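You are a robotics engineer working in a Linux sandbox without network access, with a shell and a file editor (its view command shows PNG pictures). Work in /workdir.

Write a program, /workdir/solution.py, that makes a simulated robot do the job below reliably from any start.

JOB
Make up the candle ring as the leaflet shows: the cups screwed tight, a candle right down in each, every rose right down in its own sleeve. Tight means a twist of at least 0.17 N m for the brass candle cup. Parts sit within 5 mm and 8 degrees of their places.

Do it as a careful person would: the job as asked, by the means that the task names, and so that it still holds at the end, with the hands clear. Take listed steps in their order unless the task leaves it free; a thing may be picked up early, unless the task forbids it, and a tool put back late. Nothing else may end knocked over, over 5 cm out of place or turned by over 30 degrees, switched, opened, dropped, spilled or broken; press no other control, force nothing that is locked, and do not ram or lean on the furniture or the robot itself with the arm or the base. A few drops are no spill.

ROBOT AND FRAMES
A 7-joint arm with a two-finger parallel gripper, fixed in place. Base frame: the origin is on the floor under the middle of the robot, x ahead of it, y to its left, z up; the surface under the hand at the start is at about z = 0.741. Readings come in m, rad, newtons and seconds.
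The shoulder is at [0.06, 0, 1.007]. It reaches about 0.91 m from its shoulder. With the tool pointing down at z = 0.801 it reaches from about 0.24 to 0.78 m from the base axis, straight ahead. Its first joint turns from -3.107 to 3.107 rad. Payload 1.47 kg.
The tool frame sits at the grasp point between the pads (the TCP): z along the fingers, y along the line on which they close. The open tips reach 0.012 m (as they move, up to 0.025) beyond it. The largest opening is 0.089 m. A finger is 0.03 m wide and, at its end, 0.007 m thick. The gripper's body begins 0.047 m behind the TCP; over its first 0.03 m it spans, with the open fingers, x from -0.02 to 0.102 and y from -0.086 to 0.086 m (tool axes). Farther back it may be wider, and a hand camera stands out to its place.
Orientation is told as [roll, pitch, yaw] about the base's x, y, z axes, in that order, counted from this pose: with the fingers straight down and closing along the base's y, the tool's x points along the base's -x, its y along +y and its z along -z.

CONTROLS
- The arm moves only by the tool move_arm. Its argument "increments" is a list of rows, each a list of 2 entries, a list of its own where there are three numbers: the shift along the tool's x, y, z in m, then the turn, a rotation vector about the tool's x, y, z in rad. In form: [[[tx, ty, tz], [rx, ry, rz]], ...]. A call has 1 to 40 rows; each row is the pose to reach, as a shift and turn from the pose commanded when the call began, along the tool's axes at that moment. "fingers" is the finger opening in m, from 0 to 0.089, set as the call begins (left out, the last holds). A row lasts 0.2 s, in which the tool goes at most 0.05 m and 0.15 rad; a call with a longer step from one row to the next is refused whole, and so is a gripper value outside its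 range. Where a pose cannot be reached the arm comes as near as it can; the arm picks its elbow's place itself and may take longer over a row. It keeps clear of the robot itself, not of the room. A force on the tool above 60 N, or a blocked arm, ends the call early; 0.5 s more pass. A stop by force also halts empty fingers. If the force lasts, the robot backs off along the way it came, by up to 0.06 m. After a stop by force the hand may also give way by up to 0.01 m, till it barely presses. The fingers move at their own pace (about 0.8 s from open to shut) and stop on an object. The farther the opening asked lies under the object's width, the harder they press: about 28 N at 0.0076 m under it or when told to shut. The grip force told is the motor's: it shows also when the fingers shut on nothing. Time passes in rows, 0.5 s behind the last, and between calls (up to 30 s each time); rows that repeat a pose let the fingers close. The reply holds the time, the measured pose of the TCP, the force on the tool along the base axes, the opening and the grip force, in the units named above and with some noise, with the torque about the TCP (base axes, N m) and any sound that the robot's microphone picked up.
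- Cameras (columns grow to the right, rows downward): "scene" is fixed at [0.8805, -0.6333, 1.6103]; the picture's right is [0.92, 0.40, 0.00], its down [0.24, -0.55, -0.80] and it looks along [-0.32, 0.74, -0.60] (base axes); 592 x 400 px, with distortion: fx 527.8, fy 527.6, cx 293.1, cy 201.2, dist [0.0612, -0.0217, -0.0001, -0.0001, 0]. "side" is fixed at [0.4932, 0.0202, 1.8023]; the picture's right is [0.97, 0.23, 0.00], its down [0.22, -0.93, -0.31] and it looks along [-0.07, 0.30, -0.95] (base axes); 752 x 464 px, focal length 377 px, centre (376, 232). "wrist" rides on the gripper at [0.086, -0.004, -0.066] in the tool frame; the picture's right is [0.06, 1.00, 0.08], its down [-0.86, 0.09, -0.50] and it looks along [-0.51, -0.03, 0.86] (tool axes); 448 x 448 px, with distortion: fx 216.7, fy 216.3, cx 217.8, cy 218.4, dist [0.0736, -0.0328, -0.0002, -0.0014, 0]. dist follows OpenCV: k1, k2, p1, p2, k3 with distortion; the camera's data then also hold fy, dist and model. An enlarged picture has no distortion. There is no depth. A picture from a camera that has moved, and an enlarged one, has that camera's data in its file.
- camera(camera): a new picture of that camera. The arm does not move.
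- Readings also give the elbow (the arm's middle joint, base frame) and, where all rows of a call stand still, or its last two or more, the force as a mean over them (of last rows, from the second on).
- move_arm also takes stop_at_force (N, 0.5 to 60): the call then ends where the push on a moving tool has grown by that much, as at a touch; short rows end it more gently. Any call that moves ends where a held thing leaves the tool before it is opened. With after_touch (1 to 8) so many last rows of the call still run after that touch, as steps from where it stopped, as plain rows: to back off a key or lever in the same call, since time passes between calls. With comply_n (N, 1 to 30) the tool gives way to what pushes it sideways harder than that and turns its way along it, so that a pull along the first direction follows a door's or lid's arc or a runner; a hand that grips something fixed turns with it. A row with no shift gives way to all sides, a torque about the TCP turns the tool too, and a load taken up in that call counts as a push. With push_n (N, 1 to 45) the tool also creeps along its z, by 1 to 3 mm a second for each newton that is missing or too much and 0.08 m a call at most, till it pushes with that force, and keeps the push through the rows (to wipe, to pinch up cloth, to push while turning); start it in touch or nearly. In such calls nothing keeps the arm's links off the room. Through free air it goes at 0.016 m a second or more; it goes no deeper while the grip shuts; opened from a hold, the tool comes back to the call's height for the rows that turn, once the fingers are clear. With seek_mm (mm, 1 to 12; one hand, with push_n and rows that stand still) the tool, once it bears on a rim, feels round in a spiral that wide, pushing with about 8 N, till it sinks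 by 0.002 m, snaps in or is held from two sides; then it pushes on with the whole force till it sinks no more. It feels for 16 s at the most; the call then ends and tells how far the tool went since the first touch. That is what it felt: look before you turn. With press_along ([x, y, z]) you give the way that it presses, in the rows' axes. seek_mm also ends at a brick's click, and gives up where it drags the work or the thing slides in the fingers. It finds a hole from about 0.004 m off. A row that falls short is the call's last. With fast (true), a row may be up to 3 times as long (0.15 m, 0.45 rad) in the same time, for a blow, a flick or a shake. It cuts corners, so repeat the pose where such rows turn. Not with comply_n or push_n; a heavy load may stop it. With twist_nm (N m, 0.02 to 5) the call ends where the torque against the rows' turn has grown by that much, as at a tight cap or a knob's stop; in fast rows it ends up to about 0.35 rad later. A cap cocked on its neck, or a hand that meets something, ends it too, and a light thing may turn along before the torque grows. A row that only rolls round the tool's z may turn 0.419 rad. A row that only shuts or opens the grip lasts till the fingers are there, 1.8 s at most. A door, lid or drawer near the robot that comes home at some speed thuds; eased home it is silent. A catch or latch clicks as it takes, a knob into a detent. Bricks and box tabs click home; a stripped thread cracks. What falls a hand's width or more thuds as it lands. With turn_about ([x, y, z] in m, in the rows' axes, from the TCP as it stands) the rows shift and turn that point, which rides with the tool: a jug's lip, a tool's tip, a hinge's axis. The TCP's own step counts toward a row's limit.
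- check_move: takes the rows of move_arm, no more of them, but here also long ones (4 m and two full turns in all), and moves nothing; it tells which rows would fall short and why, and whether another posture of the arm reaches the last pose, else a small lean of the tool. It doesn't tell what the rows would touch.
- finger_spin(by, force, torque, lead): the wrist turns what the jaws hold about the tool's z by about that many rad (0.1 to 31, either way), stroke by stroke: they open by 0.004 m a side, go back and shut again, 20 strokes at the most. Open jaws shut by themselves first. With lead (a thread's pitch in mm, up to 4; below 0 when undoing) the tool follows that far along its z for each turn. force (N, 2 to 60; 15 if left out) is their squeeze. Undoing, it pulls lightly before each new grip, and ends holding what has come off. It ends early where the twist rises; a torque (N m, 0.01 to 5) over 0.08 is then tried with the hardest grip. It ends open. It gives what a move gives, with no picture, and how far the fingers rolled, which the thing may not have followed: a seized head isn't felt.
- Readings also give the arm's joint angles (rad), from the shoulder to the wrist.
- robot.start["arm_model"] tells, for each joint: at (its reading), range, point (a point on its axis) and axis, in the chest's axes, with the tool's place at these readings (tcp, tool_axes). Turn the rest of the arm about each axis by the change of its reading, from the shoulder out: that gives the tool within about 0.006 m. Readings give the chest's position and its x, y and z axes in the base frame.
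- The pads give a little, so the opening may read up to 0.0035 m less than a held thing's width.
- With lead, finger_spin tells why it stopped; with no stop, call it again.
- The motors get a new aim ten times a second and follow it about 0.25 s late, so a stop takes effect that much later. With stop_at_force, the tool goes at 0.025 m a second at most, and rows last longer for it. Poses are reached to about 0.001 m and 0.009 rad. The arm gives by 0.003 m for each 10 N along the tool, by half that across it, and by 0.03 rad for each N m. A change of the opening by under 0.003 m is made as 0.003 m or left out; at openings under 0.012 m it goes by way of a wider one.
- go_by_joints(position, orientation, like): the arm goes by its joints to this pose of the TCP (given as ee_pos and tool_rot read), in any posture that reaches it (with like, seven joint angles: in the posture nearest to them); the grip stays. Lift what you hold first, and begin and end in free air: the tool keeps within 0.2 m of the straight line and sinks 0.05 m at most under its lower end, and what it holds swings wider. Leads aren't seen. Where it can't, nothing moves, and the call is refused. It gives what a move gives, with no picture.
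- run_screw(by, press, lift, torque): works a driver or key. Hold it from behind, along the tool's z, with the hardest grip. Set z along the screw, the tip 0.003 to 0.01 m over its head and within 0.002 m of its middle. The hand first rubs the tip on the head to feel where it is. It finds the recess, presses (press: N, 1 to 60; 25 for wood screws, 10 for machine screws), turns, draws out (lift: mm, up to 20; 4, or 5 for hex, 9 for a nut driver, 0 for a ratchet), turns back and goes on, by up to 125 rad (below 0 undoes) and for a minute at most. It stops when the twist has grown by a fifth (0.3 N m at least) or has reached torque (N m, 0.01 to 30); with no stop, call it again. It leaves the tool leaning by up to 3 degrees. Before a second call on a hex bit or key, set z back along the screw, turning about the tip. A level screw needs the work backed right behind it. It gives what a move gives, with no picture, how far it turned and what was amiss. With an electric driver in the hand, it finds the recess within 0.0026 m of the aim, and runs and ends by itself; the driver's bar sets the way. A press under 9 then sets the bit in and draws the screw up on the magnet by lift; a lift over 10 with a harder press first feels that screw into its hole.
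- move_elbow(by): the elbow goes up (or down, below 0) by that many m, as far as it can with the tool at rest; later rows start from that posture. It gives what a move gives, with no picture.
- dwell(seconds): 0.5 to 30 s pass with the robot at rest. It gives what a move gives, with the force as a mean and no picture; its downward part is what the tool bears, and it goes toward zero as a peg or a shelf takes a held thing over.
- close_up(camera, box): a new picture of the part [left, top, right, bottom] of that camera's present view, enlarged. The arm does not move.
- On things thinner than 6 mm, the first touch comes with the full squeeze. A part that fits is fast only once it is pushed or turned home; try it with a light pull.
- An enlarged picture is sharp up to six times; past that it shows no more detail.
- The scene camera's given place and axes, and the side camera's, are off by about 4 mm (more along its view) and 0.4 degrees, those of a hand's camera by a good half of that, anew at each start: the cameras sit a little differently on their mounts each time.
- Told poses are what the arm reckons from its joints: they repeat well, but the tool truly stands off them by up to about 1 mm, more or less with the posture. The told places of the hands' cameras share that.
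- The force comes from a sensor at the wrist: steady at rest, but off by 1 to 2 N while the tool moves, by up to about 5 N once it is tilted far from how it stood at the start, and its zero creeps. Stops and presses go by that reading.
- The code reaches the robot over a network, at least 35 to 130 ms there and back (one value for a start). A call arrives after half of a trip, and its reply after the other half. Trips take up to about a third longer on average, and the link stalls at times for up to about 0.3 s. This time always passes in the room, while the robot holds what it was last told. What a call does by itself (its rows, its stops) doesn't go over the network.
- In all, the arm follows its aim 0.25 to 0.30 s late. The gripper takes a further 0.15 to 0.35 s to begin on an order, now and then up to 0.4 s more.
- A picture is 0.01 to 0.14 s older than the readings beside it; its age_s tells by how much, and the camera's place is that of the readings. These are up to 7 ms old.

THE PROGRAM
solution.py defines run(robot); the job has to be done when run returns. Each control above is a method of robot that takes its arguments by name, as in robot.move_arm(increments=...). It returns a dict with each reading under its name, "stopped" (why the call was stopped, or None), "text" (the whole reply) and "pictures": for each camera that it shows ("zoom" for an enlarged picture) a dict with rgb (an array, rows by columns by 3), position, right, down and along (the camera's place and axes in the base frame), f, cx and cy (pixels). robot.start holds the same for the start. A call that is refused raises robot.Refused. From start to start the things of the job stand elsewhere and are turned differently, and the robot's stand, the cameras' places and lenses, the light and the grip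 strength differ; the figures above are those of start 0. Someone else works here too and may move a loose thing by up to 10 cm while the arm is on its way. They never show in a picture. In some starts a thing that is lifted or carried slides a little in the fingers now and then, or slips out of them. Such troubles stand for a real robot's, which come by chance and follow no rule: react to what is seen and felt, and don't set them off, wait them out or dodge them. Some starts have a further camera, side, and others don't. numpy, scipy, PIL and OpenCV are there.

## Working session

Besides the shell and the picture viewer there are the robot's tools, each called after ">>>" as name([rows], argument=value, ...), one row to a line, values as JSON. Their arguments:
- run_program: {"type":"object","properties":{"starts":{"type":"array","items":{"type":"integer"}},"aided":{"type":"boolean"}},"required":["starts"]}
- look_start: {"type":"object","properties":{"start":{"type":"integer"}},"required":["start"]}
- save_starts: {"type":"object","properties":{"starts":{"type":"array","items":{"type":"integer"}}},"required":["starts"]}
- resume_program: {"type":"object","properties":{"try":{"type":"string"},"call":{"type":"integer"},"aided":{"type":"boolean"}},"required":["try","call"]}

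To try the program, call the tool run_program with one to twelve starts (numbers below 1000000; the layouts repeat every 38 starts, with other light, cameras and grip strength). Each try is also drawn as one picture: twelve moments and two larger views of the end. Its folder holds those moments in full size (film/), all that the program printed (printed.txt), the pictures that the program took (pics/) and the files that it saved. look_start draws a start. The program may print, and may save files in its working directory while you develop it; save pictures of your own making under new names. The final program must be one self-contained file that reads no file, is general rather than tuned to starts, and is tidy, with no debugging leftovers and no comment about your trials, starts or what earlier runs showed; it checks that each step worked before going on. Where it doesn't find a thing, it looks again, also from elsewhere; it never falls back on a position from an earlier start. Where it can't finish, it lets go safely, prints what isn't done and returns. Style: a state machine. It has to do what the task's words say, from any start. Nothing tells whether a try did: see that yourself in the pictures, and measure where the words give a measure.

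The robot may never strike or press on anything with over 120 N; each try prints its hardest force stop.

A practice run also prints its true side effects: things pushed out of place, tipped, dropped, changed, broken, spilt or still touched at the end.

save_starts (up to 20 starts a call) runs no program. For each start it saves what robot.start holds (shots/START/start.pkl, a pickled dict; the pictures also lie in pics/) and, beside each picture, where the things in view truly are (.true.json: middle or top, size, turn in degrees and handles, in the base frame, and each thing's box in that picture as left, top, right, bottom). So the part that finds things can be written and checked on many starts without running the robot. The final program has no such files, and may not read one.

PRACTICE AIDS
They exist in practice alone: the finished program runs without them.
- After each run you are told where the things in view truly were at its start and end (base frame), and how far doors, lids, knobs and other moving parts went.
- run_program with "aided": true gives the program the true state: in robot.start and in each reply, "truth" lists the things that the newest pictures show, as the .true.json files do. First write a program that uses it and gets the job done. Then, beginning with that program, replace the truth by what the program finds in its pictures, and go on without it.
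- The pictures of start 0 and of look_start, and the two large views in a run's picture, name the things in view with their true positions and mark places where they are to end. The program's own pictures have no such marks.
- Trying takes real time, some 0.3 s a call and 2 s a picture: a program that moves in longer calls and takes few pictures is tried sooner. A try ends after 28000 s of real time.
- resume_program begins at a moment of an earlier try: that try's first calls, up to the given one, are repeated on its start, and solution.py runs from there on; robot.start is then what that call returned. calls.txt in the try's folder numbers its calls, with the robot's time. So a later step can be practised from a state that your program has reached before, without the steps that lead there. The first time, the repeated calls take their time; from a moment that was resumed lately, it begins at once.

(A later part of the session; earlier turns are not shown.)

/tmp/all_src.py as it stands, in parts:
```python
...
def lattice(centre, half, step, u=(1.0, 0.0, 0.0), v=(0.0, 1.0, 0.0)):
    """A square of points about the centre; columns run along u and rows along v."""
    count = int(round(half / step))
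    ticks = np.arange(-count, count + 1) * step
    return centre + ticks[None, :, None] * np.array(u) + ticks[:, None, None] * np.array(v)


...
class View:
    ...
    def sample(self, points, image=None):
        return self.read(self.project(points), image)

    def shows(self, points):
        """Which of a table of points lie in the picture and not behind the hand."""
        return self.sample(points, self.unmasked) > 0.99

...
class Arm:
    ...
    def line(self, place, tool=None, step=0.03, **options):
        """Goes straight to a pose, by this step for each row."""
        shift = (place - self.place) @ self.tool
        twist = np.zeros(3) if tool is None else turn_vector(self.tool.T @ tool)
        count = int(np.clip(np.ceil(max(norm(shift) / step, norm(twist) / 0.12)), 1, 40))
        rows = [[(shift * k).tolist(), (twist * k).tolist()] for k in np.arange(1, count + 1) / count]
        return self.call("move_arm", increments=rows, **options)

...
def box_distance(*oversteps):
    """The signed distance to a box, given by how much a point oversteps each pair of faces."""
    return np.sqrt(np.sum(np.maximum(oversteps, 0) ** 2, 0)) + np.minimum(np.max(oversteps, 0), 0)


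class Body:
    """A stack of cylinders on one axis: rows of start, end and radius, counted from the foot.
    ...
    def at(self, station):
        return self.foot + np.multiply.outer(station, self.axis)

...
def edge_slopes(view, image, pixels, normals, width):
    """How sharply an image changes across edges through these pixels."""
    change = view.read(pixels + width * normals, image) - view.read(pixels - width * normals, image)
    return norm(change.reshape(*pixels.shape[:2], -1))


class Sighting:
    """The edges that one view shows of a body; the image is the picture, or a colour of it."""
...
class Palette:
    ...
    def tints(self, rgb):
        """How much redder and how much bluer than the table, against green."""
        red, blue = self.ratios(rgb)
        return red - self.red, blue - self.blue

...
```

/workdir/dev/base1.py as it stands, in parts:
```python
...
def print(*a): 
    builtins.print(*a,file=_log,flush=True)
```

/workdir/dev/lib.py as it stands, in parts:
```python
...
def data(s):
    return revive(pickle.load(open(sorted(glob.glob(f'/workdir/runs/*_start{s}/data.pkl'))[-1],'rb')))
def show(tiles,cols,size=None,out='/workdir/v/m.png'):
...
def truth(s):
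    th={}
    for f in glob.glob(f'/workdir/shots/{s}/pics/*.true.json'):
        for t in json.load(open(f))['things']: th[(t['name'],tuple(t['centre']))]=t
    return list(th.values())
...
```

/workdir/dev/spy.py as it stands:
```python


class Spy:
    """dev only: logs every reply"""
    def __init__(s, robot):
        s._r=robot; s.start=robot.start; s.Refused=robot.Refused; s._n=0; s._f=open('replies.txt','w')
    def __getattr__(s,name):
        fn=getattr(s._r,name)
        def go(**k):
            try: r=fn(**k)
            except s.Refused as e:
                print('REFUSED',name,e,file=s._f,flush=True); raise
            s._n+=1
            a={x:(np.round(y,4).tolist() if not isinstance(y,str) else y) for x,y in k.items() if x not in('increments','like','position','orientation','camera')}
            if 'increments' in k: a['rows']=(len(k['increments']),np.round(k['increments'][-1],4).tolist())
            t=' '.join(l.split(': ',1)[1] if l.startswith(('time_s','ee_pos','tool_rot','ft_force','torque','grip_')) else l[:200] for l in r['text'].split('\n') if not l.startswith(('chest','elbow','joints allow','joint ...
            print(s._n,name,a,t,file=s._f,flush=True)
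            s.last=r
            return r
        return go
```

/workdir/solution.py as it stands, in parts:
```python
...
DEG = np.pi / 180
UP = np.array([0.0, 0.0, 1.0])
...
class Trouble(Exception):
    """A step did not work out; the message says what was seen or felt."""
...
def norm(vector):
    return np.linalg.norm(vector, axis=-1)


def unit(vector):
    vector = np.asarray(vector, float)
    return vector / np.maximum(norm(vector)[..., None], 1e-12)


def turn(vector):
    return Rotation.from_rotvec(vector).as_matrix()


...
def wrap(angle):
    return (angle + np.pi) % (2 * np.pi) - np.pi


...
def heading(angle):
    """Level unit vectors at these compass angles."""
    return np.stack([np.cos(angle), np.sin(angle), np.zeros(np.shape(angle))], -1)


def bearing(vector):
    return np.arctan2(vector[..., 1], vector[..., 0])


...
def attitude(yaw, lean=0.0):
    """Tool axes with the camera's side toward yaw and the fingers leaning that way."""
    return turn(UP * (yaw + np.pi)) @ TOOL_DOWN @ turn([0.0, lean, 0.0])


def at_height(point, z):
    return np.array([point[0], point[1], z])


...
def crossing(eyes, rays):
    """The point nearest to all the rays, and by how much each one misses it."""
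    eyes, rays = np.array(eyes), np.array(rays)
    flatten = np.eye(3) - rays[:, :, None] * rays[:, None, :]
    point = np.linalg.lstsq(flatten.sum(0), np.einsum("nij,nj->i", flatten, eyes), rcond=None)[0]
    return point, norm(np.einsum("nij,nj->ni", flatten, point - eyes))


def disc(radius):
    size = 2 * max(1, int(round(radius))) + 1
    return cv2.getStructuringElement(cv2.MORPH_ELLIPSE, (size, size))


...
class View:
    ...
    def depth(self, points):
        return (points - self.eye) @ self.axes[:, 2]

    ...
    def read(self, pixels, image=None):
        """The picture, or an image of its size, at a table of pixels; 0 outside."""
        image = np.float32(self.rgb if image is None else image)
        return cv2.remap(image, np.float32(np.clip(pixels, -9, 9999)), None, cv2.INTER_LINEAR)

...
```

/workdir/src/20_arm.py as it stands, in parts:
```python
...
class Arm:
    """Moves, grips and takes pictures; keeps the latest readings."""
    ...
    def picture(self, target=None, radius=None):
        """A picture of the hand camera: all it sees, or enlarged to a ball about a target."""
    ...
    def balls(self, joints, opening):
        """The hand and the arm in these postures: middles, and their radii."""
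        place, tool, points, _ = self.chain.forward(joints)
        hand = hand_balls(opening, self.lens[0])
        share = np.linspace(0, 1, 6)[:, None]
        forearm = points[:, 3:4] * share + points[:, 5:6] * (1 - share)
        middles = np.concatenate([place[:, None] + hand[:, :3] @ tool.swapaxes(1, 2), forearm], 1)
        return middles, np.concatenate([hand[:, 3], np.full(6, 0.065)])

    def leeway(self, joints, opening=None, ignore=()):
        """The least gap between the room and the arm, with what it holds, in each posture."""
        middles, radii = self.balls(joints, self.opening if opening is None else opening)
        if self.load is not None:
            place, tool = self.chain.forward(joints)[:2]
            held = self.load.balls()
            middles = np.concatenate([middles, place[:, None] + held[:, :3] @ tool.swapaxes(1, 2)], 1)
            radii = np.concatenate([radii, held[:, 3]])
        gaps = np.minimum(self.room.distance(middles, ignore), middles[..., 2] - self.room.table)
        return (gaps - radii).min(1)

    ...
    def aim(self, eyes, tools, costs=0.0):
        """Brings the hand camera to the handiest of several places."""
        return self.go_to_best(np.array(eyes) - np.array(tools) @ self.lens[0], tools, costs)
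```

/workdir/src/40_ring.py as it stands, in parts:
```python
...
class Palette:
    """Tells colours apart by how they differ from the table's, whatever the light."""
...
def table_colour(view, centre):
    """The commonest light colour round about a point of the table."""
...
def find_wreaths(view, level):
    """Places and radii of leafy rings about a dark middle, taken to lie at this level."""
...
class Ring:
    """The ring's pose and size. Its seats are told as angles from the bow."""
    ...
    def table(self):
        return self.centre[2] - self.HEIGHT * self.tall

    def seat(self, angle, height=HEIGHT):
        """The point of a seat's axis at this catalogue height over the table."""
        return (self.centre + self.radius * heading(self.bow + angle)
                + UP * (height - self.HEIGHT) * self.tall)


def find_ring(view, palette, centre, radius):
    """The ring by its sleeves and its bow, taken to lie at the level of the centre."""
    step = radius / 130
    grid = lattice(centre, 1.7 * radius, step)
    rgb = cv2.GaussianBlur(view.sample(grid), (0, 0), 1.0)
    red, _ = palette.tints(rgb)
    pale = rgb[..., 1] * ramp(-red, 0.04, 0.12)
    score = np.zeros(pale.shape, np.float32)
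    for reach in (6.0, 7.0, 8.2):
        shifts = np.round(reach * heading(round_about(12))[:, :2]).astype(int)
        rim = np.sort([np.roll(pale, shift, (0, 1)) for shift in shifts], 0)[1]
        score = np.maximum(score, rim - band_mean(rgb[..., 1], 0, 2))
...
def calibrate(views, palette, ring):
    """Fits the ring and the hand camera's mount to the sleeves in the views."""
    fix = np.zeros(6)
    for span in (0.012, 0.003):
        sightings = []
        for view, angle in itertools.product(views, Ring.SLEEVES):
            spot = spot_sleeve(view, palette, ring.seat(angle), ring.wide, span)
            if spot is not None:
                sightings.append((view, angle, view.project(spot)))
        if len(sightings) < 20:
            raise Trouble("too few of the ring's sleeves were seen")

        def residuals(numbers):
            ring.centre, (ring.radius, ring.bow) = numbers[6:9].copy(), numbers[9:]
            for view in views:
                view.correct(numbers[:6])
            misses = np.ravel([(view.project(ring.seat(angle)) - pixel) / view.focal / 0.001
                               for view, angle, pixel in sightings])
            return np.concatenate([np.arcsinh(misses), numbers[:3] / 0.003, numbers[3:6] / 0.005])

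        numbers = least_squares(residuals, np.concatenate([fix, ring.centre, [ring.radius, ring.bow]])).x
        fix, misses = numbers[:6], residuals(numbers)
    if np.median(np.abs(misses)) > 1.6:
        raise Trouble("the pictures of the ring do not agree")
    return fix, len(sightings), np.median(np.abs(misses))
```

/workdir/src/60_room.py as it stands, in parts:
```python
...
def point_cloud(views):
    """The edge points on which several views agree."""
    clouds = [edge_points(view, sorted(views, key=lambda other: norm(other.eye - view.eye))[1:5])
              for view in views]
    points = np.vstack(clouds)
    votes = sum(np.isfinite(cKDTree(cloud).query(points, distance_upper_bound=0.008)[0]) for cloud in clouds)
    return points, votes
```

View /workdir/v/m.png

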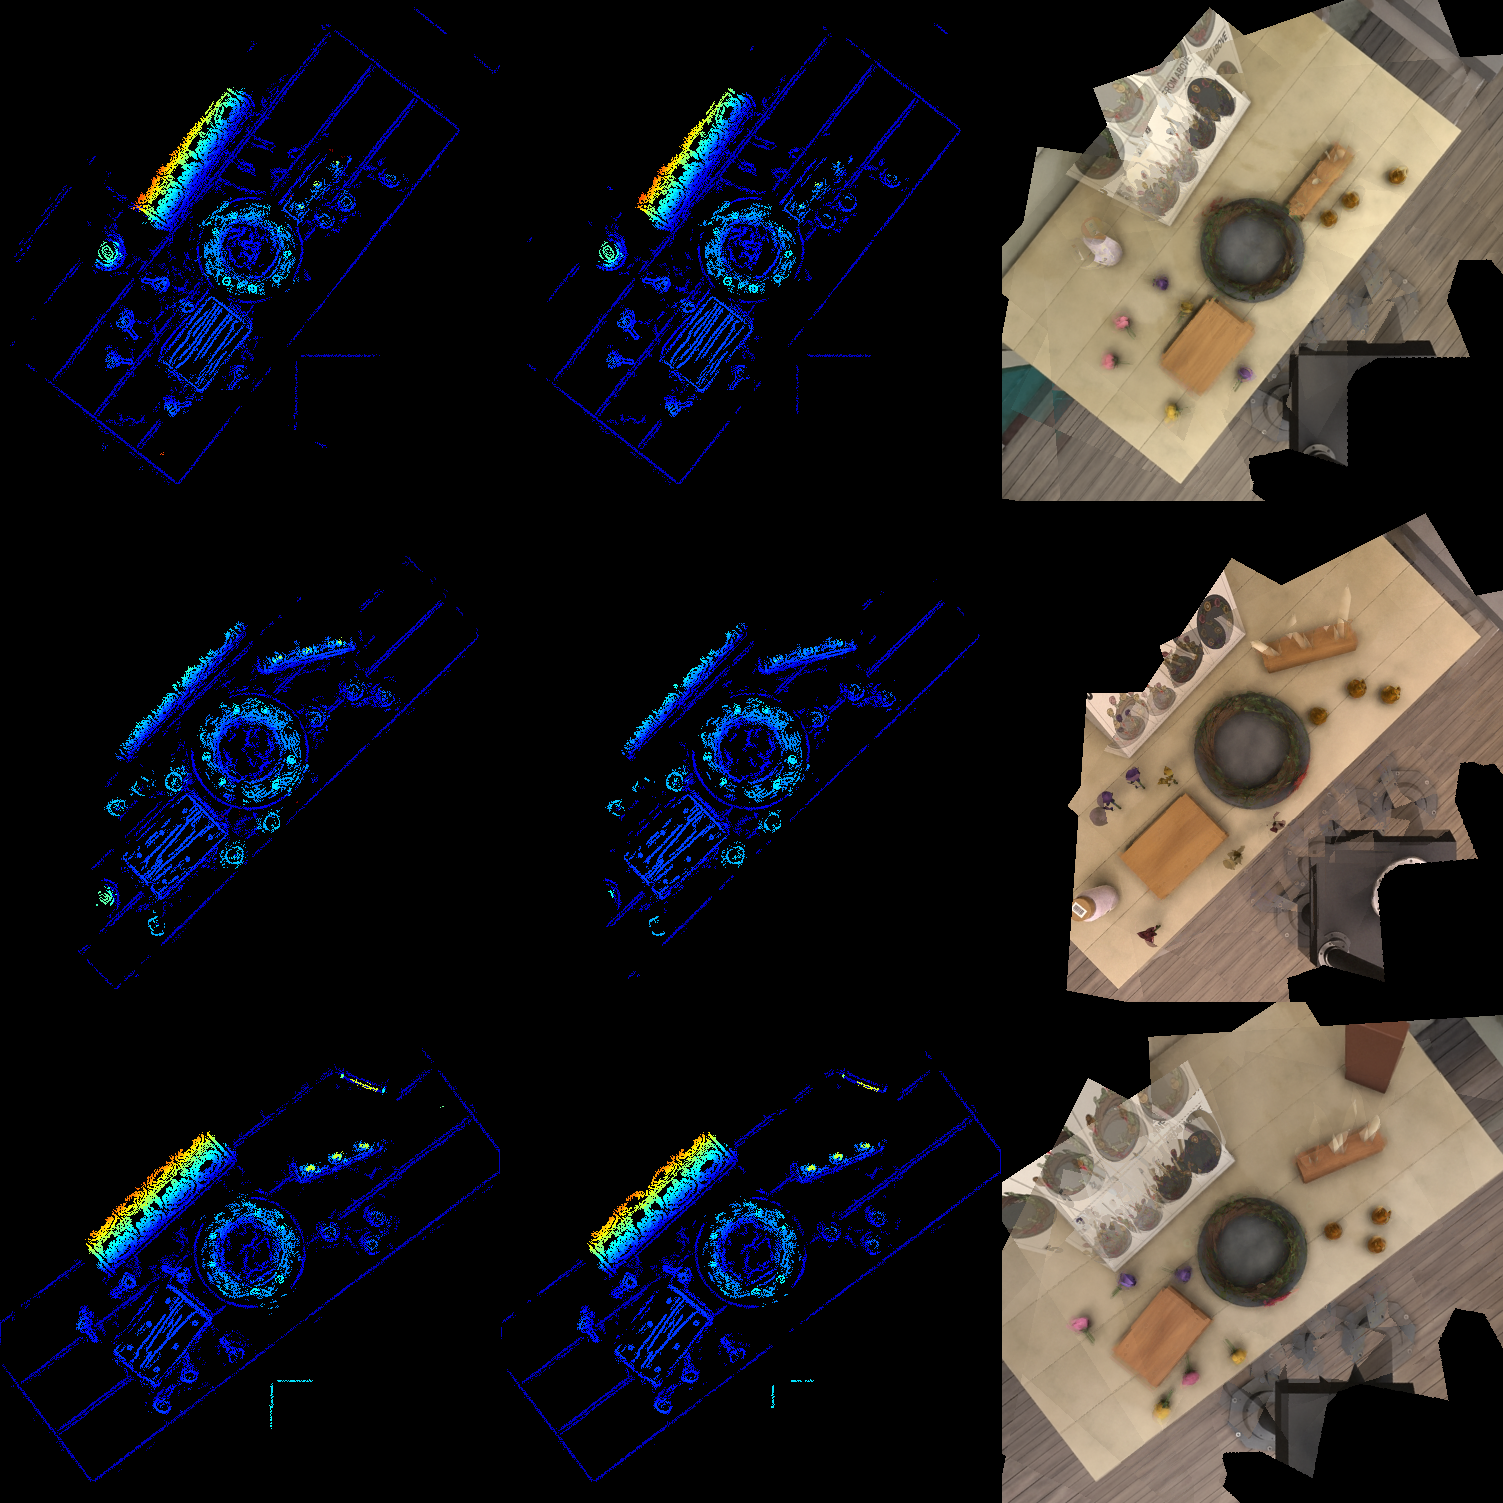

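```bash
cd /workdir && python - <<'EOF'
p='src/40_ring.py'; s=open(p).read()
s=s.replace("    return fix, len(sightings), np.median(np.abs(misses))\n","""    return fix


def measure_height(views, ring):
    \"\"\"Finds how tall the kit is from the drop between the sleeves and the plate's rim.\"\"\"
    sizes, scores = np.arange(0.72, 1.4, 0.01), []
    for ring.tall in sizes:
        rims = [Sighting(view, ring.plate()) for view in views]
        slopes = [edge_slopes(rim.view, rim.image, rim.pixels[None], rim.normals, 1.5) for rim in rims]
        scores.append(np.tanh(np.hstack(slopes)).mean())
    ring.tall = sizes[ndimage.gaussian_filter1d(scores, 1.0).argmax()]
""")
s=s.replace("""                + UP * (height - self.HEIGHT) * self.tall)
""","""                + UP * (height - self.HEIGHT) * self.tall)

    def plate(self):
        top, radius = 0.0096 * self.tall, 0.1319 * self.wide
        return Body(at_height(self.centre, self.table), UP, [0.0, top, radius], [top, radius])

    def distance(self, points):
        out = np.abs(norm((points - self.centre)[..., :2]) - 0.098 * self.wide)
        vine = box_distance(out - 0.026 * self.wide + 0.015, points[..., 2] - self.table - 0.053 * self.tall + 0.015)
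        posts = [Body(self.seat(angle, 0.0), UP, [0.0, top * self.tall, radius * self.wide])
                 for angles, top, radius in ((self.SLEEVES, 0.072, 0.0085), (self.STUDS, 0.066, 0.004))
                 for angle in angles]
        return np.min([vine - 0.015] + [body.distance(points) for body in posts + [self.plate()]], 0)
""")
open(p,'w').write(s)
p='src/60_room.py'; s=open(p).read()
s=s.replace("    return points, votes\n","""    points = points[votes >= 2]
    return points[cKDTree(points).query_ball_point(points, 0.02, return_length=True) >= 8]


class Block:
    \"\"\"An upright box, turned by an angle.\"\"\"

    def __init__(self, centre, half, angle=0.0):
        self.centre, self.half, self.axes = np.array(centre), np.array(half), turn(UP * angle)

    def distance(self, points):
        return box_distance(*np.moveaxis(np.abs((points - self.centre) @ self.axes) - self.half, -1, 0))


class Room:
    \"\"\"What the arm has to keep off. Until the table has been surveyed, the floor is set high.\"\"\"

    CELL = 0.01

    def __init__(self, floor):
        self.floor = floor
        self.fixtures = [Block([0.0, 0.045, 0.37], [0.17, 0.175, 0.37]),
                         Body([-0.11, 0.175, 0.0], UP, [0.0, 1.6, 0.025])]
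        self.ring, self.blocks, self.parts = None, [], []
        self.corner, self.field = None, None

    def set_clutter(self, points):
        \"\"\"Takes these points for the tops of things that stand on the table.\"\"\"
        self.corner = np.array([-0.5, -1.0, self.floor])
        cells = np.int32(np.round((points - self.corner) / self.CELL))
        tops = np.zeros((170, 220), np.float32)
        cells = cells[np.all((cells[:, :2] >= 0) & (cells[:, :2] < tops.shape), 1)]
        np.maximum.at(tops, tuple(cells[:, :2].T), cells[:, 2] + 1)
        filled = np.arange(65) < cv2.morphologyEx(tops, cv2.MORPH_CLOSE, disc(4))[..., None]
        self.field = np.float32(ndimage.distance_transform_edt(~filled) - 1.0) * self.CELL

    def distance(self, points, ignore=()):
        \"\"\"How far the points are from the nearest thing, the floor and the ignored aside.\"\"\"
        gaps = np.min([fixture.distance(points) for fixture in self.fixtures], 0)
        if self.field is not None:
            cells = np.moveaxis((points - self.corner) / self.CELL, -1, 0)
            gaps = np.minimum(gaps, ndimage.map_coordinates(self.field, cells, order=1, mode="nearest"))
        for things, reach in ((self.parts, 0.15), (self.blocks + [self.ring], 0.25)):
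            for thing in things:
                if thing is not None and thing not in ignore:
                    near = norm(points - thing.centre) < reach
                    gaps[near] = np.minimum(gaps[near], thing.distance(points[near]))
        return gaps
""")
open(p,'w').write(s)
p='src/20_arm.py'; s=open(p).read()
s=s.replace("self.room.table","self.room.floor").replace("np.full(6, 0.065)","np.full(6, 0.055)")
open(p,'w').write(s)
EOF
cat > src/70_scout.py <<'EOF'


# ---------------------------------------------------------------- looking about

class Scout:
    """Carries the hand camera about and keeps the room up to date."""

    def __init__(self, arm):
        self.arm, self.room = arm, arm.room
        self.shoulder = arm.chain.shoulder
        self.level = arm.place[2] - 0.28
        self.palette = None

    @property
    def ring(self):
        return self.room.ring

    def outward(self, point):
        return bearing(point - self.shoulder)

    def look_from(self, eye, yaw, lean, target=None, radius=None):
        """A picture from about this place, or None if the arm cannot get there."""
        options = list(itertools.product((0.0, -0.05, 0.05, -0.1), (0.0, 0.25, -0.25)))
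        try:
            self.arm.aim([eye + shift * heading(self.outward(eye)) for shift, _ in options],
                         [attitude(yaw, lean + more) for _, more in options], np.abs(options) @ [30, 4])
        except Trouble:
            return None
        return self.arm.picture(target, radius)

    def rough_ring(self, centre):
        """The ring, as two pictures from either side of this place show it."""
        sightings = []
        for yaw in self.outward(centre) + np.array([-1.3, 1.3, 0.0]):
            view = self.look_from(centre + 0.1 * heading(yaw) + 0.38 * UP, yaw, 15 * DEG)
            for middle, radius in find_wreaths(view, self.level)[:1] if view else ():
                self.palette = Palette(table_colour(view, middle))
                view = self.arm.picture(middle, 1.7 * radius)
                ring = find_ring(view, self.palette, middle, radius)
                sightings += [(view, ring)] if ring else []
            if len(sightings) == 2:
                (view, ring), (_, other) = sightings
                centre, misses = crossing(*zip(*((v.eye, unit(r.centre - v.eye)) for v, r in sightings)))
                if misses.max() < 0.008 and abs(wrap(ring.bow - other.bow)) < 0.1:
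                    return Ring(centre, ring.radius * view.depth(centre) / view.depth(ring.centre), ring.bow)
                sightings.pop(0)
        return None

    def search_ring(self):
        for reach, yaw in itertools.product((0.48, 0.56), (0.4, -0.1, 0.85, -0.6, 1.3, -1.1)):
            view = self.look_from(at_height(self.shoulder + reach * heading(yaw), self.level + 0.46), yaw, 30 * DEG)
            for centre, _ in find_wreaths(view, self.level) if view else ():
                self.room.ring = self.rough_ring(centre)
                if self.ring is not None:
                    return
        raise Trouble("the ring is nowhere to be seen")

    def measure_ring(self):
        """Looks at the ring from all round, which also shows how the camera truly sits."""
        ring, views = self.ring, []
        self.room.floor = ring.centre[2] + 0.09
        for side, lean, slant in np.array([(140, 0, 20), (90, -20, 35), (70, 40, -10), (0, 0, 20), (0, 50, -25),
                                           (-70, 40, -10), (-90, -20, 35), (-140, 0, 20)]) * DEG:
            yaw = self.outward(ring.centre) + side
            eye = ring.centre + 0.29 * (np.sin(slant) * heading(yaw) + np.cos(slant) * UP)
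            views.append(self.look_from(eye, yaw, lean, ring.centre, 1.35 * ring.radius))
        views = list(filter(None, views))
        self.arm.fix = calibrate(views, self.palette, ring)
        measure_height(views, ring)

    def sweep(self):
        """Pictures of the whole table, from well above it."""
        ring, views = self.ring, []
        reach = max(norm((ring.centre - self.shoulder)[:2]), 0.46)
        for out, span, lean in ((-0.12, -1.1, 25), (-0.01, 0.95, 45), (0.09, -0.8, 55)):
            for yaw in self.outward(ring.centre) + np.linspace(-1, 1, 7) * span * (0.46 / reach) ** 0.7:
                eye = at_height(self.shoulder + (reach + out) * heading(yaw), ring.table + 0.43)
                views.append(self.look_from(eye, yaw, lean * DEG))
        views = list(filter(None, views))
        if len(views) < 10:
            raise Trouble("too little of the table could be looked at")
        return views
EOF
cat > dev/collect.py <<'EOF'

import pickle, json, glob, os, re, builtins, traceback
def strip(v):
    if isinstance(v,View): return dict(v.__dict__,isview=1)
    if isinstance(v,(list,tuple)): return [strip(x) for x in v]
    if isinstance(v,dict): return {k:strip(x) for k,x in v.items()}
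    return v
def run(robot):
    log=open('log.txt','w'); P=lambda *a: print(*a,file=log,flush=True)
    D={}
    try:
        robot=Spy(robot)
        room=Room(robot.start['ee_pos'][2]-0.12); arm=Arm(robot,room); sc=Scout(arm)
        sc.search_ring(); P(sc.ring.centre,sc.ring.radius,robot._n)
        sc.measure_ring(); P(sc.ring.centre,sc.ring.radius,sc.ring.tall,sc.ring.table,arm.fix*1000)
        D.update(ring=sc.ring.__dict__,palette=sc.palette.__dict__,fix=arm.fix,lens=arm.lens)
        D['survey']=sc.sweep(); P(len(D['survey']))
        y=sc.outward(sc.ring.centre)
        D['leaf']=[sc.look_from(sc.ring.centre+0.27*UP,y,75*DEG)]
        for k in (-.12,0,.12): D['leaf'].append(arm.picture(sc.ring.centre+0.28*heading(y)+k*heading(y+np.pi/2)+0.05*UP,0.17))
    except Exception: P(traceback.format_exc())
    pickle.dump(strip(D),open('data.pkl','wb'))
EOF
mkdir -p old && for s in 0 1 6 11; do cp $(ls runs/*_start$s/data.pkl | tail -1) old/data$s.pkl; done
cat src/*.py dev/spy.py dev/collect.py > solution.py; cd dev; python - <<'EOF'
from lib import *
M={}
for s in range(20):
    for t in truth(s):
        if not t['name'].endswith(('pick','cup','candle')): M.setdefault(t['name'],[]).append((t['size'][2],round(float(np.hypot(t['centre'][0]-.06,t['centre'][1])),2)))
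for k,v in M.items(): print(k,len(v),'maxh',max(v),'mind',min(x[1] for x in v))
EOF
```

```text
vine candle ring 18 maxh (0.086, 0.38) mind 0.38
candle block 8 maxh (0.032, 0.67) mind 0.53
rose pick block 11 maxh (0.033, 0.43) mind 0.35
terracotta pot 2 maxh (0.095, 0.64) mind 0.59
candle ring leaflet 6 maxh (0.277, 0.84) mind 0.64
word block 1 maxh (0.135, 0.86) mind 0.86
boxwood topiary 1 maxh (0.128, 0.63) mind 0.63
```

>>> run_program(starts=[2,3,4,5,7,8,9,10,12,13], aided=true)

```text
start 2: the program ran to its end; ended at 75 s after 70 calls; force stops 0; side effects: none; picture: runs/015_start2/film.png
truly, at the start (base frame, m): vine candle ring middle [0.373, 0.336, 0.765], turned -58.0 degrees; cream taper candle middle [0.561, 0.252, 0.796], turned 44.0 degrees; cream taper candle middle [0.616, 0.203, 0.796], turned -173.0 degrees; cream taper candle middle [0.672, 0.153, 0.796], turned -30.0 degrees; pink rose pick middle [0.195, 0.277, 0.762], turned 141.0 degrees; yellow rose pick middle [0.261, 0.66, 0.762], turned 156.0 degrees; purple rose pick middle [0.131, 0.339, 0.762], turned 166.0 degrees; purple rose pick middle [0.269, 0.476, 0.744], turned -119.0 degrees; yellow rose pick middle [-0.006, 0.623, 0.762], turned 85.0 degrees; pink rose pick middle [0.02, 0.441, 0.762], turned 1.0 degrees; brass candle cup middle [0.41, 0.143, 0.748], turned 77.0 degrees; brass candle cup middle [0.562, 0.138, 0.748], turned -13.0 degrees; brass candle cup middle [0.506, 0.048, 0.748], turned -162.0 degrees; candle block middle [0.616, 0.203, 0.745], turned -42.0 degrees; boxwood topiary middle [0.674, 0.365, 0.793], turned -71.0 degrees
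truly, at the end (base frame, m): vine candle ring middle [0.373, 0.336, 0.765], turned -58.0 degrees; cream taper candle middle [0.561, 0.252, 0.796], turned 44.0 degrees; cream taper candle middle [0.616, 0.203, 0.796], turned -173.0 degrees; cream taper candle middle [0.672, 0.153, 0.796], turned -30.0 degrees; pink rose pick middle [0.195, 0.277, 0.762], turned 141.0 degrees; yellow rose pick middle [0.261, 0.66, 0.762], turned 156.0 degrees; purple rose pick middle [0.131, 0.339, 0.762], turned 166.0 degrees; purple rose pick middle [0.269, 0.476, 0.744], turned -119.0 degrees; yellow rose pick middle [-0.006, 0.623, 0.762], turned 85.0 degrees; pink rose pick middle [0.02, 0.441, 0.762], turned 1.0 degrees; brass candle cup middle [0.41, 0.143, 0.748], turned 77.0 degrees; brass candle cup middle [0.562, 0.138, 0.748], turned -13.0 degrees; brass candle cup middle [0.506, 0.048, 0.748], turned -162.0 degrees; candle ring leaflet middle [0.503, 0.625, 0.858], turned -43.0 degrees; boxwood topiary middle [0.674, 0.365, 0.793], turned -71.0 degrees; candle block middle [0.616, 0.203, 0.745], turned -42.0 degrees

start 3: the program ran to its end; ended at 68 s after 73 calls; force stops 0; side effects: none; picture: runs/015_start3/film.png
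truly, at the start (base frame, m): vine candle ring middle [0.457, -0.159, 0.748], turned 74.0 degrees; cream taper candle middle [0.481, -0.377, 0.78], turned -130.0 degrees; cream taper candle middle [0.454, -0.443, 0.78], turned -86.0 degrees; cream taper candle middle [0.427, -0.509, 0.78], turned 62.0 degrees; pink rose pick middle [0.293, 0.152, 0.732], turned 179.0 degrees; purple rose pick middle [0.369, 0.248, 0.732], turned -50.0 degrees; yellow rose pick middle [0.632, 0.144, 0.732], turned 37.0 degrees; yellow rose pick middle [0.31, 0.241, 0.732], turned -113.0 degrees; purple rose pick middle [0.609, 0.047, 0.732], turned -158.0 degrees; pink rose pick middle [0.312, 0.059, 0.732], turned 90.0 degrees; brass candle cup middle [0.375, -0.38, 0.731], turned -91.0 degrees; brass candle cup middle [0.336, -0.442, 0.731], turned -60.0 degrees; brass candle cup middle [0.347, -0.611, 0.731], turned 42.0 degrees; candle block middle [0.454, -0.443, 0.727], turned -113.0 degrees
truly, at the end (base frame, m): vine candle ring middle [0.457, -0.159, 0.748], turned 74.0 degrees; cream taper candle middle [0.481, -0.377, 0.78], turned -130.0 degrees; cream taper candle middle [0.454, -0.443, 0.78], turned -86.0 degrees; cream taper candle middle [0.427, -0.509, 0.78], turned 62.0 degrees; pink rose pick middle [0.293, 0.152, 0.732], turned 179.0 degrees; purple rose pick middle [0.369, 0.248, 0.732], turned -50.0 degrees; yellow rose pick middle [0.632, 0.144, 0.732], turned 37.0 degrees; yellow rose pick middle [0.31, 0.241, 0.732], turned -113.0 degrees; purple rose pick middle [0.609, 0.047, 0.732], turned -158.0 degrees; pink rose pick middle [0.312, 0.059, 0.732], turned 90.0 degrees; brass candle cup middle [0.375, -0.38, 0.731], turned -91.0 degrees; brass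 candle cup middle [0.336, -0.442, 0.731], turned -60.0 degrees; brass candle cup middle [0.347, -0.611, 0.731], turned 42.0 degrees; candle ring leaflet middle [0.753, -0.276, 0.856], turned -99.0 degrees; candle block middle [0.454, -0.443, 0.727], turned -113.0 degrees; rose pick block middle [0.438, 0.14, 0.726], turned -94.0 degrees

start 4: the program ran to its end; ended at 71 s after 70 calls; force stops 0; side effects: none; picture: runs/015_start4/film.png
truly, at the start (base frame, m): vine candle ring middle [0.437, -0.036, 0.781], turned -103.0 degrees; cream taper candle middle [0.488, -0.226, 0.819], turned 105.0 degrees; cream taper candle middle [0.506, -0.298, 0.819], turned -105.0 degrees; cream taper candle middle [0.523, -0.371, 0.819], turned -106.0 degrees; pink rose pick middle [0.313, 0.278, 0.758], turned 27.0 degrees; yellow rose pick middle [0.286, 0.318, 0.757], turned -81.0 degrees; purple rose pick middle [0.416, 0.428, 0.758], turned -140.0 degrees; purple rose pick middle [0.532, 0.155, 0.758], turned -111.0 degrees; yellow rose pick middle [0.253, 0.156, 0.758], turned 50.0 degrees; pink rose pick middle [0.478, 0.356, 0.777], turned 173.0 degrees; brass candle cup middle [0.328, -0.198, 0.76], turned 40.0 degrees; brass candle cup middle [0.399, -0.332, 0.76], turned -87.0 degrees; brass candle cup middle [0.228, -0.365, 0.76], turned 77.0 degrees; rose pick block middle [0.41, 0.251, 0.754], turned -96.0 degrees; terracotta pot middle [0.634, 0.273, 0.785], turned 7.0 degrees
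truly, at the end (base frame, m): vine candle ring middle [0.437, -0.036, 0.781], turned -103.0 degrees; cream taper candle middle [0.488, -0.226, 0.819], turned 105.0 degrees; cream taper candle middle [0.506, -0.298, 0.819], turned -105.0 degrees; cream taper candle middle [0.523, -0.371, 0.819], turned -106.0 degrees; pink rose pick middle [0.313, 0.278, 0.758], turned 27.0 degrees; yellow rose pick middle [0.286, 0.318, 0.757], turned -81.0 degrees; purple rose pick middle [0.416, 0.428, 0.758], turned -140.0 degrees; purple rose pick middle [0.532, 0.155, 0.758], turned -111.0 degrees; yellow rose pick middle [0.253, 0.156, 0.758], turned 50.0 degrees; pink rose pick middle [0.478, 0.356, 0.777], turned 173.0 degrees; brass candle cup middle [0.328, -0.198, 0.76], turned 40.0 degrees; brass candle cup middle [0.399, -0.332, 0.76], turned -87.0 degrees; brass candle cup middle [0.228, -0.365, 0.76], turned 77.0 degrees; candle ring leaflet middle [0.75, -0.135, 0.882], turned -99.0 degrees; candle block middle [0.506, -0.298, 0.755], turned -76.0 degrees; rose pick block middle [0.41, 0.251, 0.754], turned -96.0 degrees

start 5: the program ran to its end; ended at 68 s after 73 calls; force stops 0; side effects: none; picture: runs/015_start5/film.png
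truly, at the start (base frame, m): 
truly, at the end (base frame, m):

start 7: the program ran to its end; ended at 78 s after 75 calls; force stops 0; side effects: none; picture: runs/015_start7/film.png
truly, at the start (base frame, m): vine candle ring middle [0.588, 0.332, 0.72], turned -50.0 degrees; cream taper candle middle [0.734, 0.191, 0.748], turned 105.0 degrees; cream taper candle middle [0.733, 0.124, 0.748], turned 146.0 degrees; cream taper candle middle [0.732, 0.057, 0.748], turned 139.0 degrees; pink rose pick middle [0.472, 0.198, 0.717], turned 141.0 degrees; yellow rose pick middle [0.376, 0.277, 0.717], turned -34.0 degrees; purple rose pick middle [0.263, 0.555, 0.717], turned 65.0 degrees; purple rose pick middle [0.283, 0.388, 0.717], turned -38.0 degrees; yellow rose pick middle [0.463, 0.547, 0.717], turned -62.0 degrees; pink rose pick middle [0.431, 0.622, 0.717], turned 59.0 degrees; brass candle cup middle [0.547, 0.087, 0.705], turned -18.0 degrees; brass candle cup middle [0.659, 0.034, 0.705], turned -65.0 degrees; brass candle cup middle [0.674, -0.098, 0.705], turned -157.0 degrees
truly, at the end (base frame, m): vine candle ring middle [0.588, 0.332, 0.72], turned -50.0 degrees; cream taper candle middle [0.734, 0.191, 0.748], turned 105.0 degrees; cream taper candle middle [0.733, 0.124, 0.748], turned 146.0 degrees; cream taper candle middle [0.732, 0.057, 0.748], turned 139.0 degrees; pink rose pick middle [0.472, 0.198, 0.717], turned 141.0 degrees; yellow rose pick middle [0.376, 0.277, 0.717], turned -34.0 degrees; purple rose pick middle [0.263, 0.555, 0.717], turned 65.0 degrees; purple rose pick middle [0.283, 0.388, 0.717], turned -38.0 degrees; yellow rose pick middle [0.463, 0.547, 0.717], turned -62.0 degrees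; pink rose pick middle [0.431, 0.622, 0.717], turned 59.0 degrees; brass candle cup middle [0.547, 0.087, 0.705], turned -18.0 degrees; brass candle cup middle [0.659, 0.034, 0.705], turned -65.0 degrees; brass candle cup middle [0.674, -0.098, 0.705], turned -157.0 degrees; candle ring leaflet middle [0.773, 0.571, 0.815], turned -49.0 degrees; candle block middle [0.733, 0.124, 0.701], turned -91.0 degrees; rose pick block middle [0.354, 0.473, 0.701], turned -26.0 degrees

start 8: the program ran to its end; ended at 71 s after 73 calls; force stops 0; side effects: none; picture: runs/015_start8/film.png
truly, at the start (base frame, m): vine candle ring middle [0.57, 0.074, 0.771], turned -73.0 degrees; cream taper candle middle [0.668, -0.111, 0.803], turned 55.0 degrees; cream taper candle middle [0.677, -0.182, 0.803], turned -159.0 degrees; cream taper candle middle [0.686, -0.253, 0.803], turned 157.0 degrees; pink rose pick middle [0.678, 0.327, 0.768], turned -63.0 degrees; purple rose pick middle [0.531, 0.43, 0.768], turned 134.0 degrees; yellow rose pick middle [0.519, 0.236, 0.768], turned -6.0 degrees; yellow rose pick middle [0.352, 0.14, 0.768], turned -74.0 degrees; purple rose pick middle [0.37, 0.356, 0.768], turned 63.0 degrees; pink rose pick middle [0.502, 0.543, 0.768], turned 72.0 degrees; brass candle cup middle [0.517, -0.141, 0.754], turned -78.0 degrees; brass candle cup middle [0.542, -0.233, 0.754], turned 9.0 degrees; brass candle cup middle [0.483, -0.331, 0.754], turned -139.0 degrees; rose pick block middle [0.481, 0.351, 0.749], turned -65.0 degrees
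truly, at the end (base frame, m): vine candle ring middle [0.57, 0.074, 0.771], turned -73.0 degrees; cream taper candle middle [0.668, -0.111, 0.803], turned 55.0 degrees; cream taper candle middle [0.677, -0.182, 0.803], turned -159.0 degrees; cream taper candle middle [0.686, -0.253, 0.803], turned 157.0 degrees; pink rose pick middle [0.678, 0.327, 0.768], turned -63.0 degrees; purple rose pick middle [0.531, 0.43, 0.768], turned 134.0 degrees; yellow rose pick middle [0.519, 0.236, 0.768], turned -6.0 degrees; yellow rose pick middle [0.352, 0.14, 0.768], turned -74.0 degrees; purple rose pick middle [0.37, 0.356, 0.768], turned 63.0 degrees; pink rose pick middle [0.502, 0.543, 0.768], turned 72.0 degrees; brass candle cup middle [0.517, -0.141, 0.754], turned -78.0 degrees; brass candle cup middle [0.542, -0.233, 0.754], turned 9.0 degrees; brass candle cup middle [0.483, -0.331, 0.754], turned -139.0 degrees; candle ring leaflet middle [0.839, 0.081, 0.859], turned -78.0 degrees; candle block middle [0.677, -0.182, 0.75], turned -83.0 degrees; rose pick block middle [0.481, 0.351, 0.749], turned -65.0 degrees

start 9: the program ran to its end; ended at 67 s after 74 calls; force stops 0; side effects: none; picture: runs/015_start9/film.png
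truly, at the start (base frame, m): vine candle ring middle [0.527, 0.04, 0.776], turned 93.0 degrees; cream taper candle middle [0.712, -0.152, 0.808], turned 155.0 degrees; cream taper candle middle [0.696, -0.225, 0.808], turned 117.0 degrees; cream taper candle middle [0.68, -0.298, 0.808], turned -80.0 degrees; pink rose pick middle [0.362, 0.274, 0.773], turned -5.0 degrees; yellow rose pick middle [0.632, 0.437, 0.773], turned 158.0 degrees; purple rose pick middle [0.35, 0.486, 0.773], turned -179.0 degrees; purple rose pick middle [0.354, 0.39, 0.773], turned 161.0 degrees; yellow rose pick middle [0.421, 0.26, 0.779], turned 168.0 degrees; pink rose pick middle [0.593, 0.259, 0.773], turned 40.0 degrees; brass candle cup middle [0.469, -0.162, 0.759], turned 61.0 degrees; brass candle cup middle [0.451, -0.236, 0.759], turned 47.0 degrees; brass candle cup middle [0.6, -0.499, 0.759], turned -18.0 degrees; rose pick block middle [0.472, 0.333, 0.755], turned -95.0 degrees
truly, at the end (base frame, m): vine candle ring middle [0.527, 0.04, 0.776], turned 93.0 degrees; cream taper candle middle [0.712, -0.152, 0.808], turned 155.0 degrees; cream taper candle middle [0.696, -0.225, 0.808], turned 117.0 degrees; cream taper candle middle [0.68, -0.298, 0.808], turned -80.0 degrees; pink rose pick middle [0.362, 0.274, 0.773], turned -5.0 degrees; yellow rose pick middle [0.632, 0.437, 0.773], turned 158.0 degrees; purple rose pick middle [0.35, 0.486, 0.773], turned -179.0 degrees; purple rose pick middle [0.354, 0.39, 0.773], turned 161.0 degrees; yellow rose pick middle [0.421, 0.26, 0.779], turned 168.0 degrees; pink rose pick middle [0.593, 0.259, 0.773], turned 40.0 degrees; brass candle cup middle [0.469, -0.162, 0.759], turned 61.0 degrees; brass candle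 cup middle [0.451, -0.236, 0.759], turned 47.0 degrees; brass candle cup middle [0.6, -0.499, 0.759], turned -18.0 degrees; candle ring leaflet middle [0.873, -0.001, 0.87], turned -76.0 degrees; candle block middle [0.696, -0.225, 0.756], turned -102.0 degrees; rose pick block middle [0.472, 0.333, 0.755], turned -95.0 degrees

start 10: the program ran to its end; ended at 74 s after 74 calls; force stops 0; side effects: none; picture: runs/015_start10/film.png
truly, at the start (base frame, m): vine candle ring middle [0.419, -0.119, 0.718], turned -108.0 degrees; cream taper candle middle [0.428, -0.312, 0.748], turned 133.0 degrees; cream taper candle middle [0.433, -0.377, 0.748], turned -89.0 degrees; cream taper candle middle [0.438, -0.443, 0.748], turned 72.0 degrees; pink rose pick middle [0.327, 0.311, 0.701], turned -1.0 degrees; yellow rose pick middle [0.298, 0.148, 0.701], turned 35.0 degrees; purple rose pick middle [0.501, 0.108, 0.701], turned 89.0 degrees; purple rose pick middle [0.24, -0.071, 0.701], turned 168.0 degrees; yellow rose pick middle [0.246, 0.073, 0.701], turned -83.0 degrees; pink rose pick middle [0.515, 0.233, 0.701], turned -170.0 degrees; brass candle cup middle [0.273, -0.294, 0.701], turned 12.0 degrees; brass candle cup middle [0.329, -0.296, 0.701], turned -138.0 degrees; brass candle cup middle [0.35, -0.392, 0.701], turned -20.0 degrees; candle ring leaflet middle [0.675, -0.163, 0.821], turned -87.0 degrees; rose pick block middle [0.383, 0.141, 0.697], turned -94.0 degrees; candle block middle [0.433, -0.377, 0.698], turned -86.0 degrees
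truly, at the end (base frame, m): vine candle ring middle [0.419, -0.119, 0.718], turned -108.0 degrees; cream taper candle middle [0.428, -0.312, 0.748], turned 133.0 degrees; cream taper candle middle [0.433, -0.377, 0.748], turned -89.0 degrees; cream taper candle middle [0.438, -0.443, 0.748], turned 72.0 degrees; pink rose pick middle [0.327, 0.311, 0.701], turned -1.0 degrees; yellow rose pick middle [0.298, 0.148, 0.701], turned 35.0 degrees; purple rose pick middle [0.501, 0.108, 0.701], turned 89.0 degrees; purple rose pick middle [0.24, -0.071, 0.701], turned 168.0 degrees; yellow rose pick middle [0.246, 0.073, 0.701], turned -83.0 degrees; pink rose pick middle [0.515, 0.233, 0.701], turned -170.0 degrees; brass candle cup middle [0.273, -0.294, 0.701], turned 12.0 degrees; brass candle cup middle [0.329, -0.296, 0.701], turned -138.0 degrees; brass candle cup middle [0.35, -0.392, 0.701], turned -20.0 degrees; candle ring leaflet middle [0.675, -0.163, 0.821], turned -87.0 degrees; candle block middle [0.433, -0.377, 0.698], turned -86.0 degrees; rose pick block middle [0.383, 0.141, 0.697], turned -94.0 degrees

start 12: the program ran to its end; ended at 67 s after 71 calls; force stops 0; side effects: none; picture: runs/015_start12/film.png
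truly, at the start (base frame, m): vine candle ring middle [0.42, -0.172, 0.737], turned -103.0 degrees; cream taper candle middle [0.404, -0.394, 0.77], turned -131.0 degrees; cream taper candle middle [0.393, -0.474, 0.77], turned 21.0 degrees; cream taper candle middle [0.381, -0.554, 0.77], turned -64.0 degrees; pink rose pick middle [0.325, 0.147, 0.733], turned -130.0 degrees; purple rose pick middle [0.254, 0.001, 0.733], turned 163.0 degrees; yellow rose pick middle [0.619, 0.05, 0.733], turned 46.0 degrees; yellow rose pick middle [0.232, -0.15, 0.733], turned -60.0 degrees; purple rose pick middle [0.362, 0.258, 0.733], turned 132.0 degrees; pink rose pick middle [0.46, 0.292, 0.733], turned 131.0 degrees; brass candle cup middle [0.29, -0.377, 0.719], turned 83.0 degrees; brass candle cup middle [0.254, -0.429, 0.719], turned 94.0 degrees; brass candle cup middle [0.252, -0.515, 0.719], turned 61.0 degrees; rose pick block middle [0.439, 0.117, 0.714], turned -103.0 degrees; terracotta pot middle [0.621, 0.197, 0.746], turned -40.0 degrees; candle ring leaflet middle [0.75, -0.211, 0.834], turned -110.0 degrees
truly, at the end (base frame, m): vine candle ring middle [0.42, -0.172, 0.737], turned -103.0 degrees; cream taper candle middle [0.404, -0.394, 0.77], turned -131.0 degrees; cream taper candle middle [0.393, -0.474, 0.77], turned 21.0 degrees; cream taper candle middle [0.381, -0.554, 0.77], turned -64.0 degrees; pink rose pick middle [0.325, 0.147, 0.733], turned -130.0 degrees; purple rose pick middle [0.254, 0.001, 0.733], turned 163.0 degrees; yellow rose pick middle [0.619, 0.05, 0.733], turned 46.0 degrees; yellow rose pick middle [0.232, -0.15, 0.733], turned -60.0 degrees; purple rose pick middle [0.362, 0.258, 0.733], turned 132.0 degrees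; pink rose pick middle [0.46, 0.292, 0.733], turned 131.0 degrees; brass candle cup middle [0.29, -0.377, 0.719], turned 83.0 degrees; brass candle cup middle [0.254, -0.429, 0.719], turned 94.0 degrees; brass candle cup middle [0.252, -0.515, 0.719], turned 61.0 degrees; candle ring leaflet middle [0.75, -0.211, 0.834], turned -110.0 degrees; rose pick block middle [0.439, 0.117, 0.714], turned -103.0 degrees; candle block middle [0.393, -0.474, 0.715], turned -98.0 degrees

start 13: the program ran to its end; ended at 69 s after 70 calls; force stops 0; side effects: none; picture: runs/015_start13/film.png
truly, at the start (base frame, m): vine candle ring middle [0.349, 0.291, 0.688], turned -59.0 degrees; cream taper candle middle [0.52, 0.183, 0.717], turned 99.0 degrees; cream taper candle middle [0.569, 0.135, 0.717], turned 46.0 degrees; cream taper candle middle [0.617, 0.087, 0.717], turned -111.0 degrees; pink rose pick middle [-0.044, 0.458, 0.685], turned 63.0 degrees; yellow rose pick middle [0.144, 0.541, 0.685], turned -145.0 degrees; purple rose pick middle [0.034, 0.533, 0.685], turned -161.0 degrees; purple rose pick middle [0.285, 0.485, 0.685], turned 75.0 degrees; yellow rose pick middle [0.12, 0.315, 0.685], turned -38.0 degrees; pink rose pick middle [0.239, 0.54, 0.685], turned 129.0 degrees; brass candle cup middle [0.297, 0.127, 0.673], turned -114.0 degrees; brass candle cup middle [0.398, 0.06, 0.673], turned -65.0 degrees; brass candle cup middle [0.551, -0.02, 0.673], turned -61.0 degrees; boxwood topiary middle [0.625, 0.272, 0.72], turned 117.0 degrees; candle ring leaflet middle [0.448, 0.583, 0.773], turned -39.0 degrees; candle block middle [0.569, 0.135, 0.669], turned -45.0 degrees
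truly, at the end (base frame, m): vine candle ring middle [0.349, 0.291, 0.688], turned -59.0 degrees; cream taper candle middle [0.52, 0.183, 0.717], turned 99.0 degrees; cream taper candle middle [0.569, 0.135, 0.717], turned 46.0 degrees; cream taper candle middle [0.617, 0.087, 0.717], turned -111.0 degrees; pink rose pick middle [-0.044, 0.458, 0.685], turned 63.0 degrees; yellow rose pick middle [0.144, 0.541, 0.685], turned -145.0 degrees; purple rose pick middle [0.034, 0.533, 0.685], turned -161.0 degrees; purple rose pick middle [0.285, 0.485, 0.685], turned 75.0 degrees; yellow rose pick middle [0.12, 0.315, 0.685], turned -38.0 degrees; pink rose pick middle [0.239, 0.54, 0.685], turned 129.0 degrees; brass candle cup middle [0.297, 0.127, 0.673], turned -114.0 degrees; brass candle cup middle [0.398, 0.06, 0.673], turned -65.0 degrees; brass candle cup middle [0.551, -0.02, 0.673], turned -61.0 degrees; boxwood topiary middle [0.625, 0.272, 0.72], turned 117.0 degrees; candle ring leaflet middle [0.448, 0.583, 0.773], turned -39.0 degrees; candle block middle [0.569, 0.135, 0.669], turned -45.0 degrees
```

```bash
cd /workdir && grep -l Traceback runs/015*/log.txt; tail -qn1 runs/015*/log.txt | tr '\n' ' '; grep -c REFUSED runs/015*/replies.txt | tr '\n' ' ' | sed 's/runs.015_start//g;s/.replies.txt//g'; cd dev; cat >> lib.py <<'EOF'
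def setup(s):
    D=data(s); ring=Ring.__new__(Ring); ring.__dict__.update(D['ring']); pal=Palette.__new__(Palette); pal.__dict__.update(D['palette'])
    return D,ring,pal
SS=(2,3,4,5,7,8,9,10,12,13)
EOF
cat > t7.py <<'EOF'
from lib import *
import matplotlib
EOF
python t7.py 2>&1 | tail -1; cat > t7.py <<'EOF'
from lib import *
im=np.full((900,900,3),255,'uint8')
def xy(r,b): return (int(200+r*330),int(400-b*230))
for a in np.arange(-2,2.01,.25):
    cv2.line(im,xy(a,-3),xy(a,3),(220,220,220) if a else (0,0,0)); cv2.line(im,xy(-3,a),xy(3,a),(220,220,220) if a else (0,0,0))
    cv2.putText(im,str(a),xy(a,1.6),0,.4,(0,0,0)); cv2.putText(im,str(a),xy(-.58,a),0,.4,(0,0,0))
col={'pink':(255,80,150),'purple':(120,0,255),'yellow':(230,200,0),'brass':(0,120,255),'cream':(0,200,0),'rose':(120,60,0),'candle':(200,100,0),'terracotta':(255,0,0),'table':(0,0,0),'plate':(128,128,128)}
for s in SS:
    D,ring,pal=setup(s)
    L=[(t['name'].split()[0],np.array(t['centre']),t) for t in truth(s)]
    L+=[('plate',ring.centre-.06*UP,None)]+[('table',at_height(ring.centre+.16*ring.wide*heading(bearing(ring.centre)),ring.table),None)]
    for k,X,t in L:
        if k not in col: continue
        if k in('pink','purple','yellow'):
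            X=X+.018*(UP if X[2]-ring.table>.027*ring.tall else -heading((t['yaw_deg' if 'yaw_deg' in t else [q for q in t if 'yaw' in q or 'turn' in q][0]]+90)*DEG))
        if k=='cream': X=X+.02*UP
        if k=='rose': X=X+.014*UP
        if k=='candle': continue
        for v in D['survey'][::2]:
            g=lattice(X,.004 if k=='cream' else .008,.002,v.axes[:,0],v.axes[:,1])
            if v.shows(g).all():
                r,b=pal.tints(v.sample(g)); cv2.circle(im,xy(np.median(r),np.median(b)),2,col[k],-1)
show([im],1)
EOF
python t7.py
```

```text
18 19 21 20 18 18 21 21 21 21 10:3 12:3 13:0 2:0 3:5 4:2 5:0 7:0 8:0 9:0 ModuleNotFoundError: No module named 'matplotlib'
```

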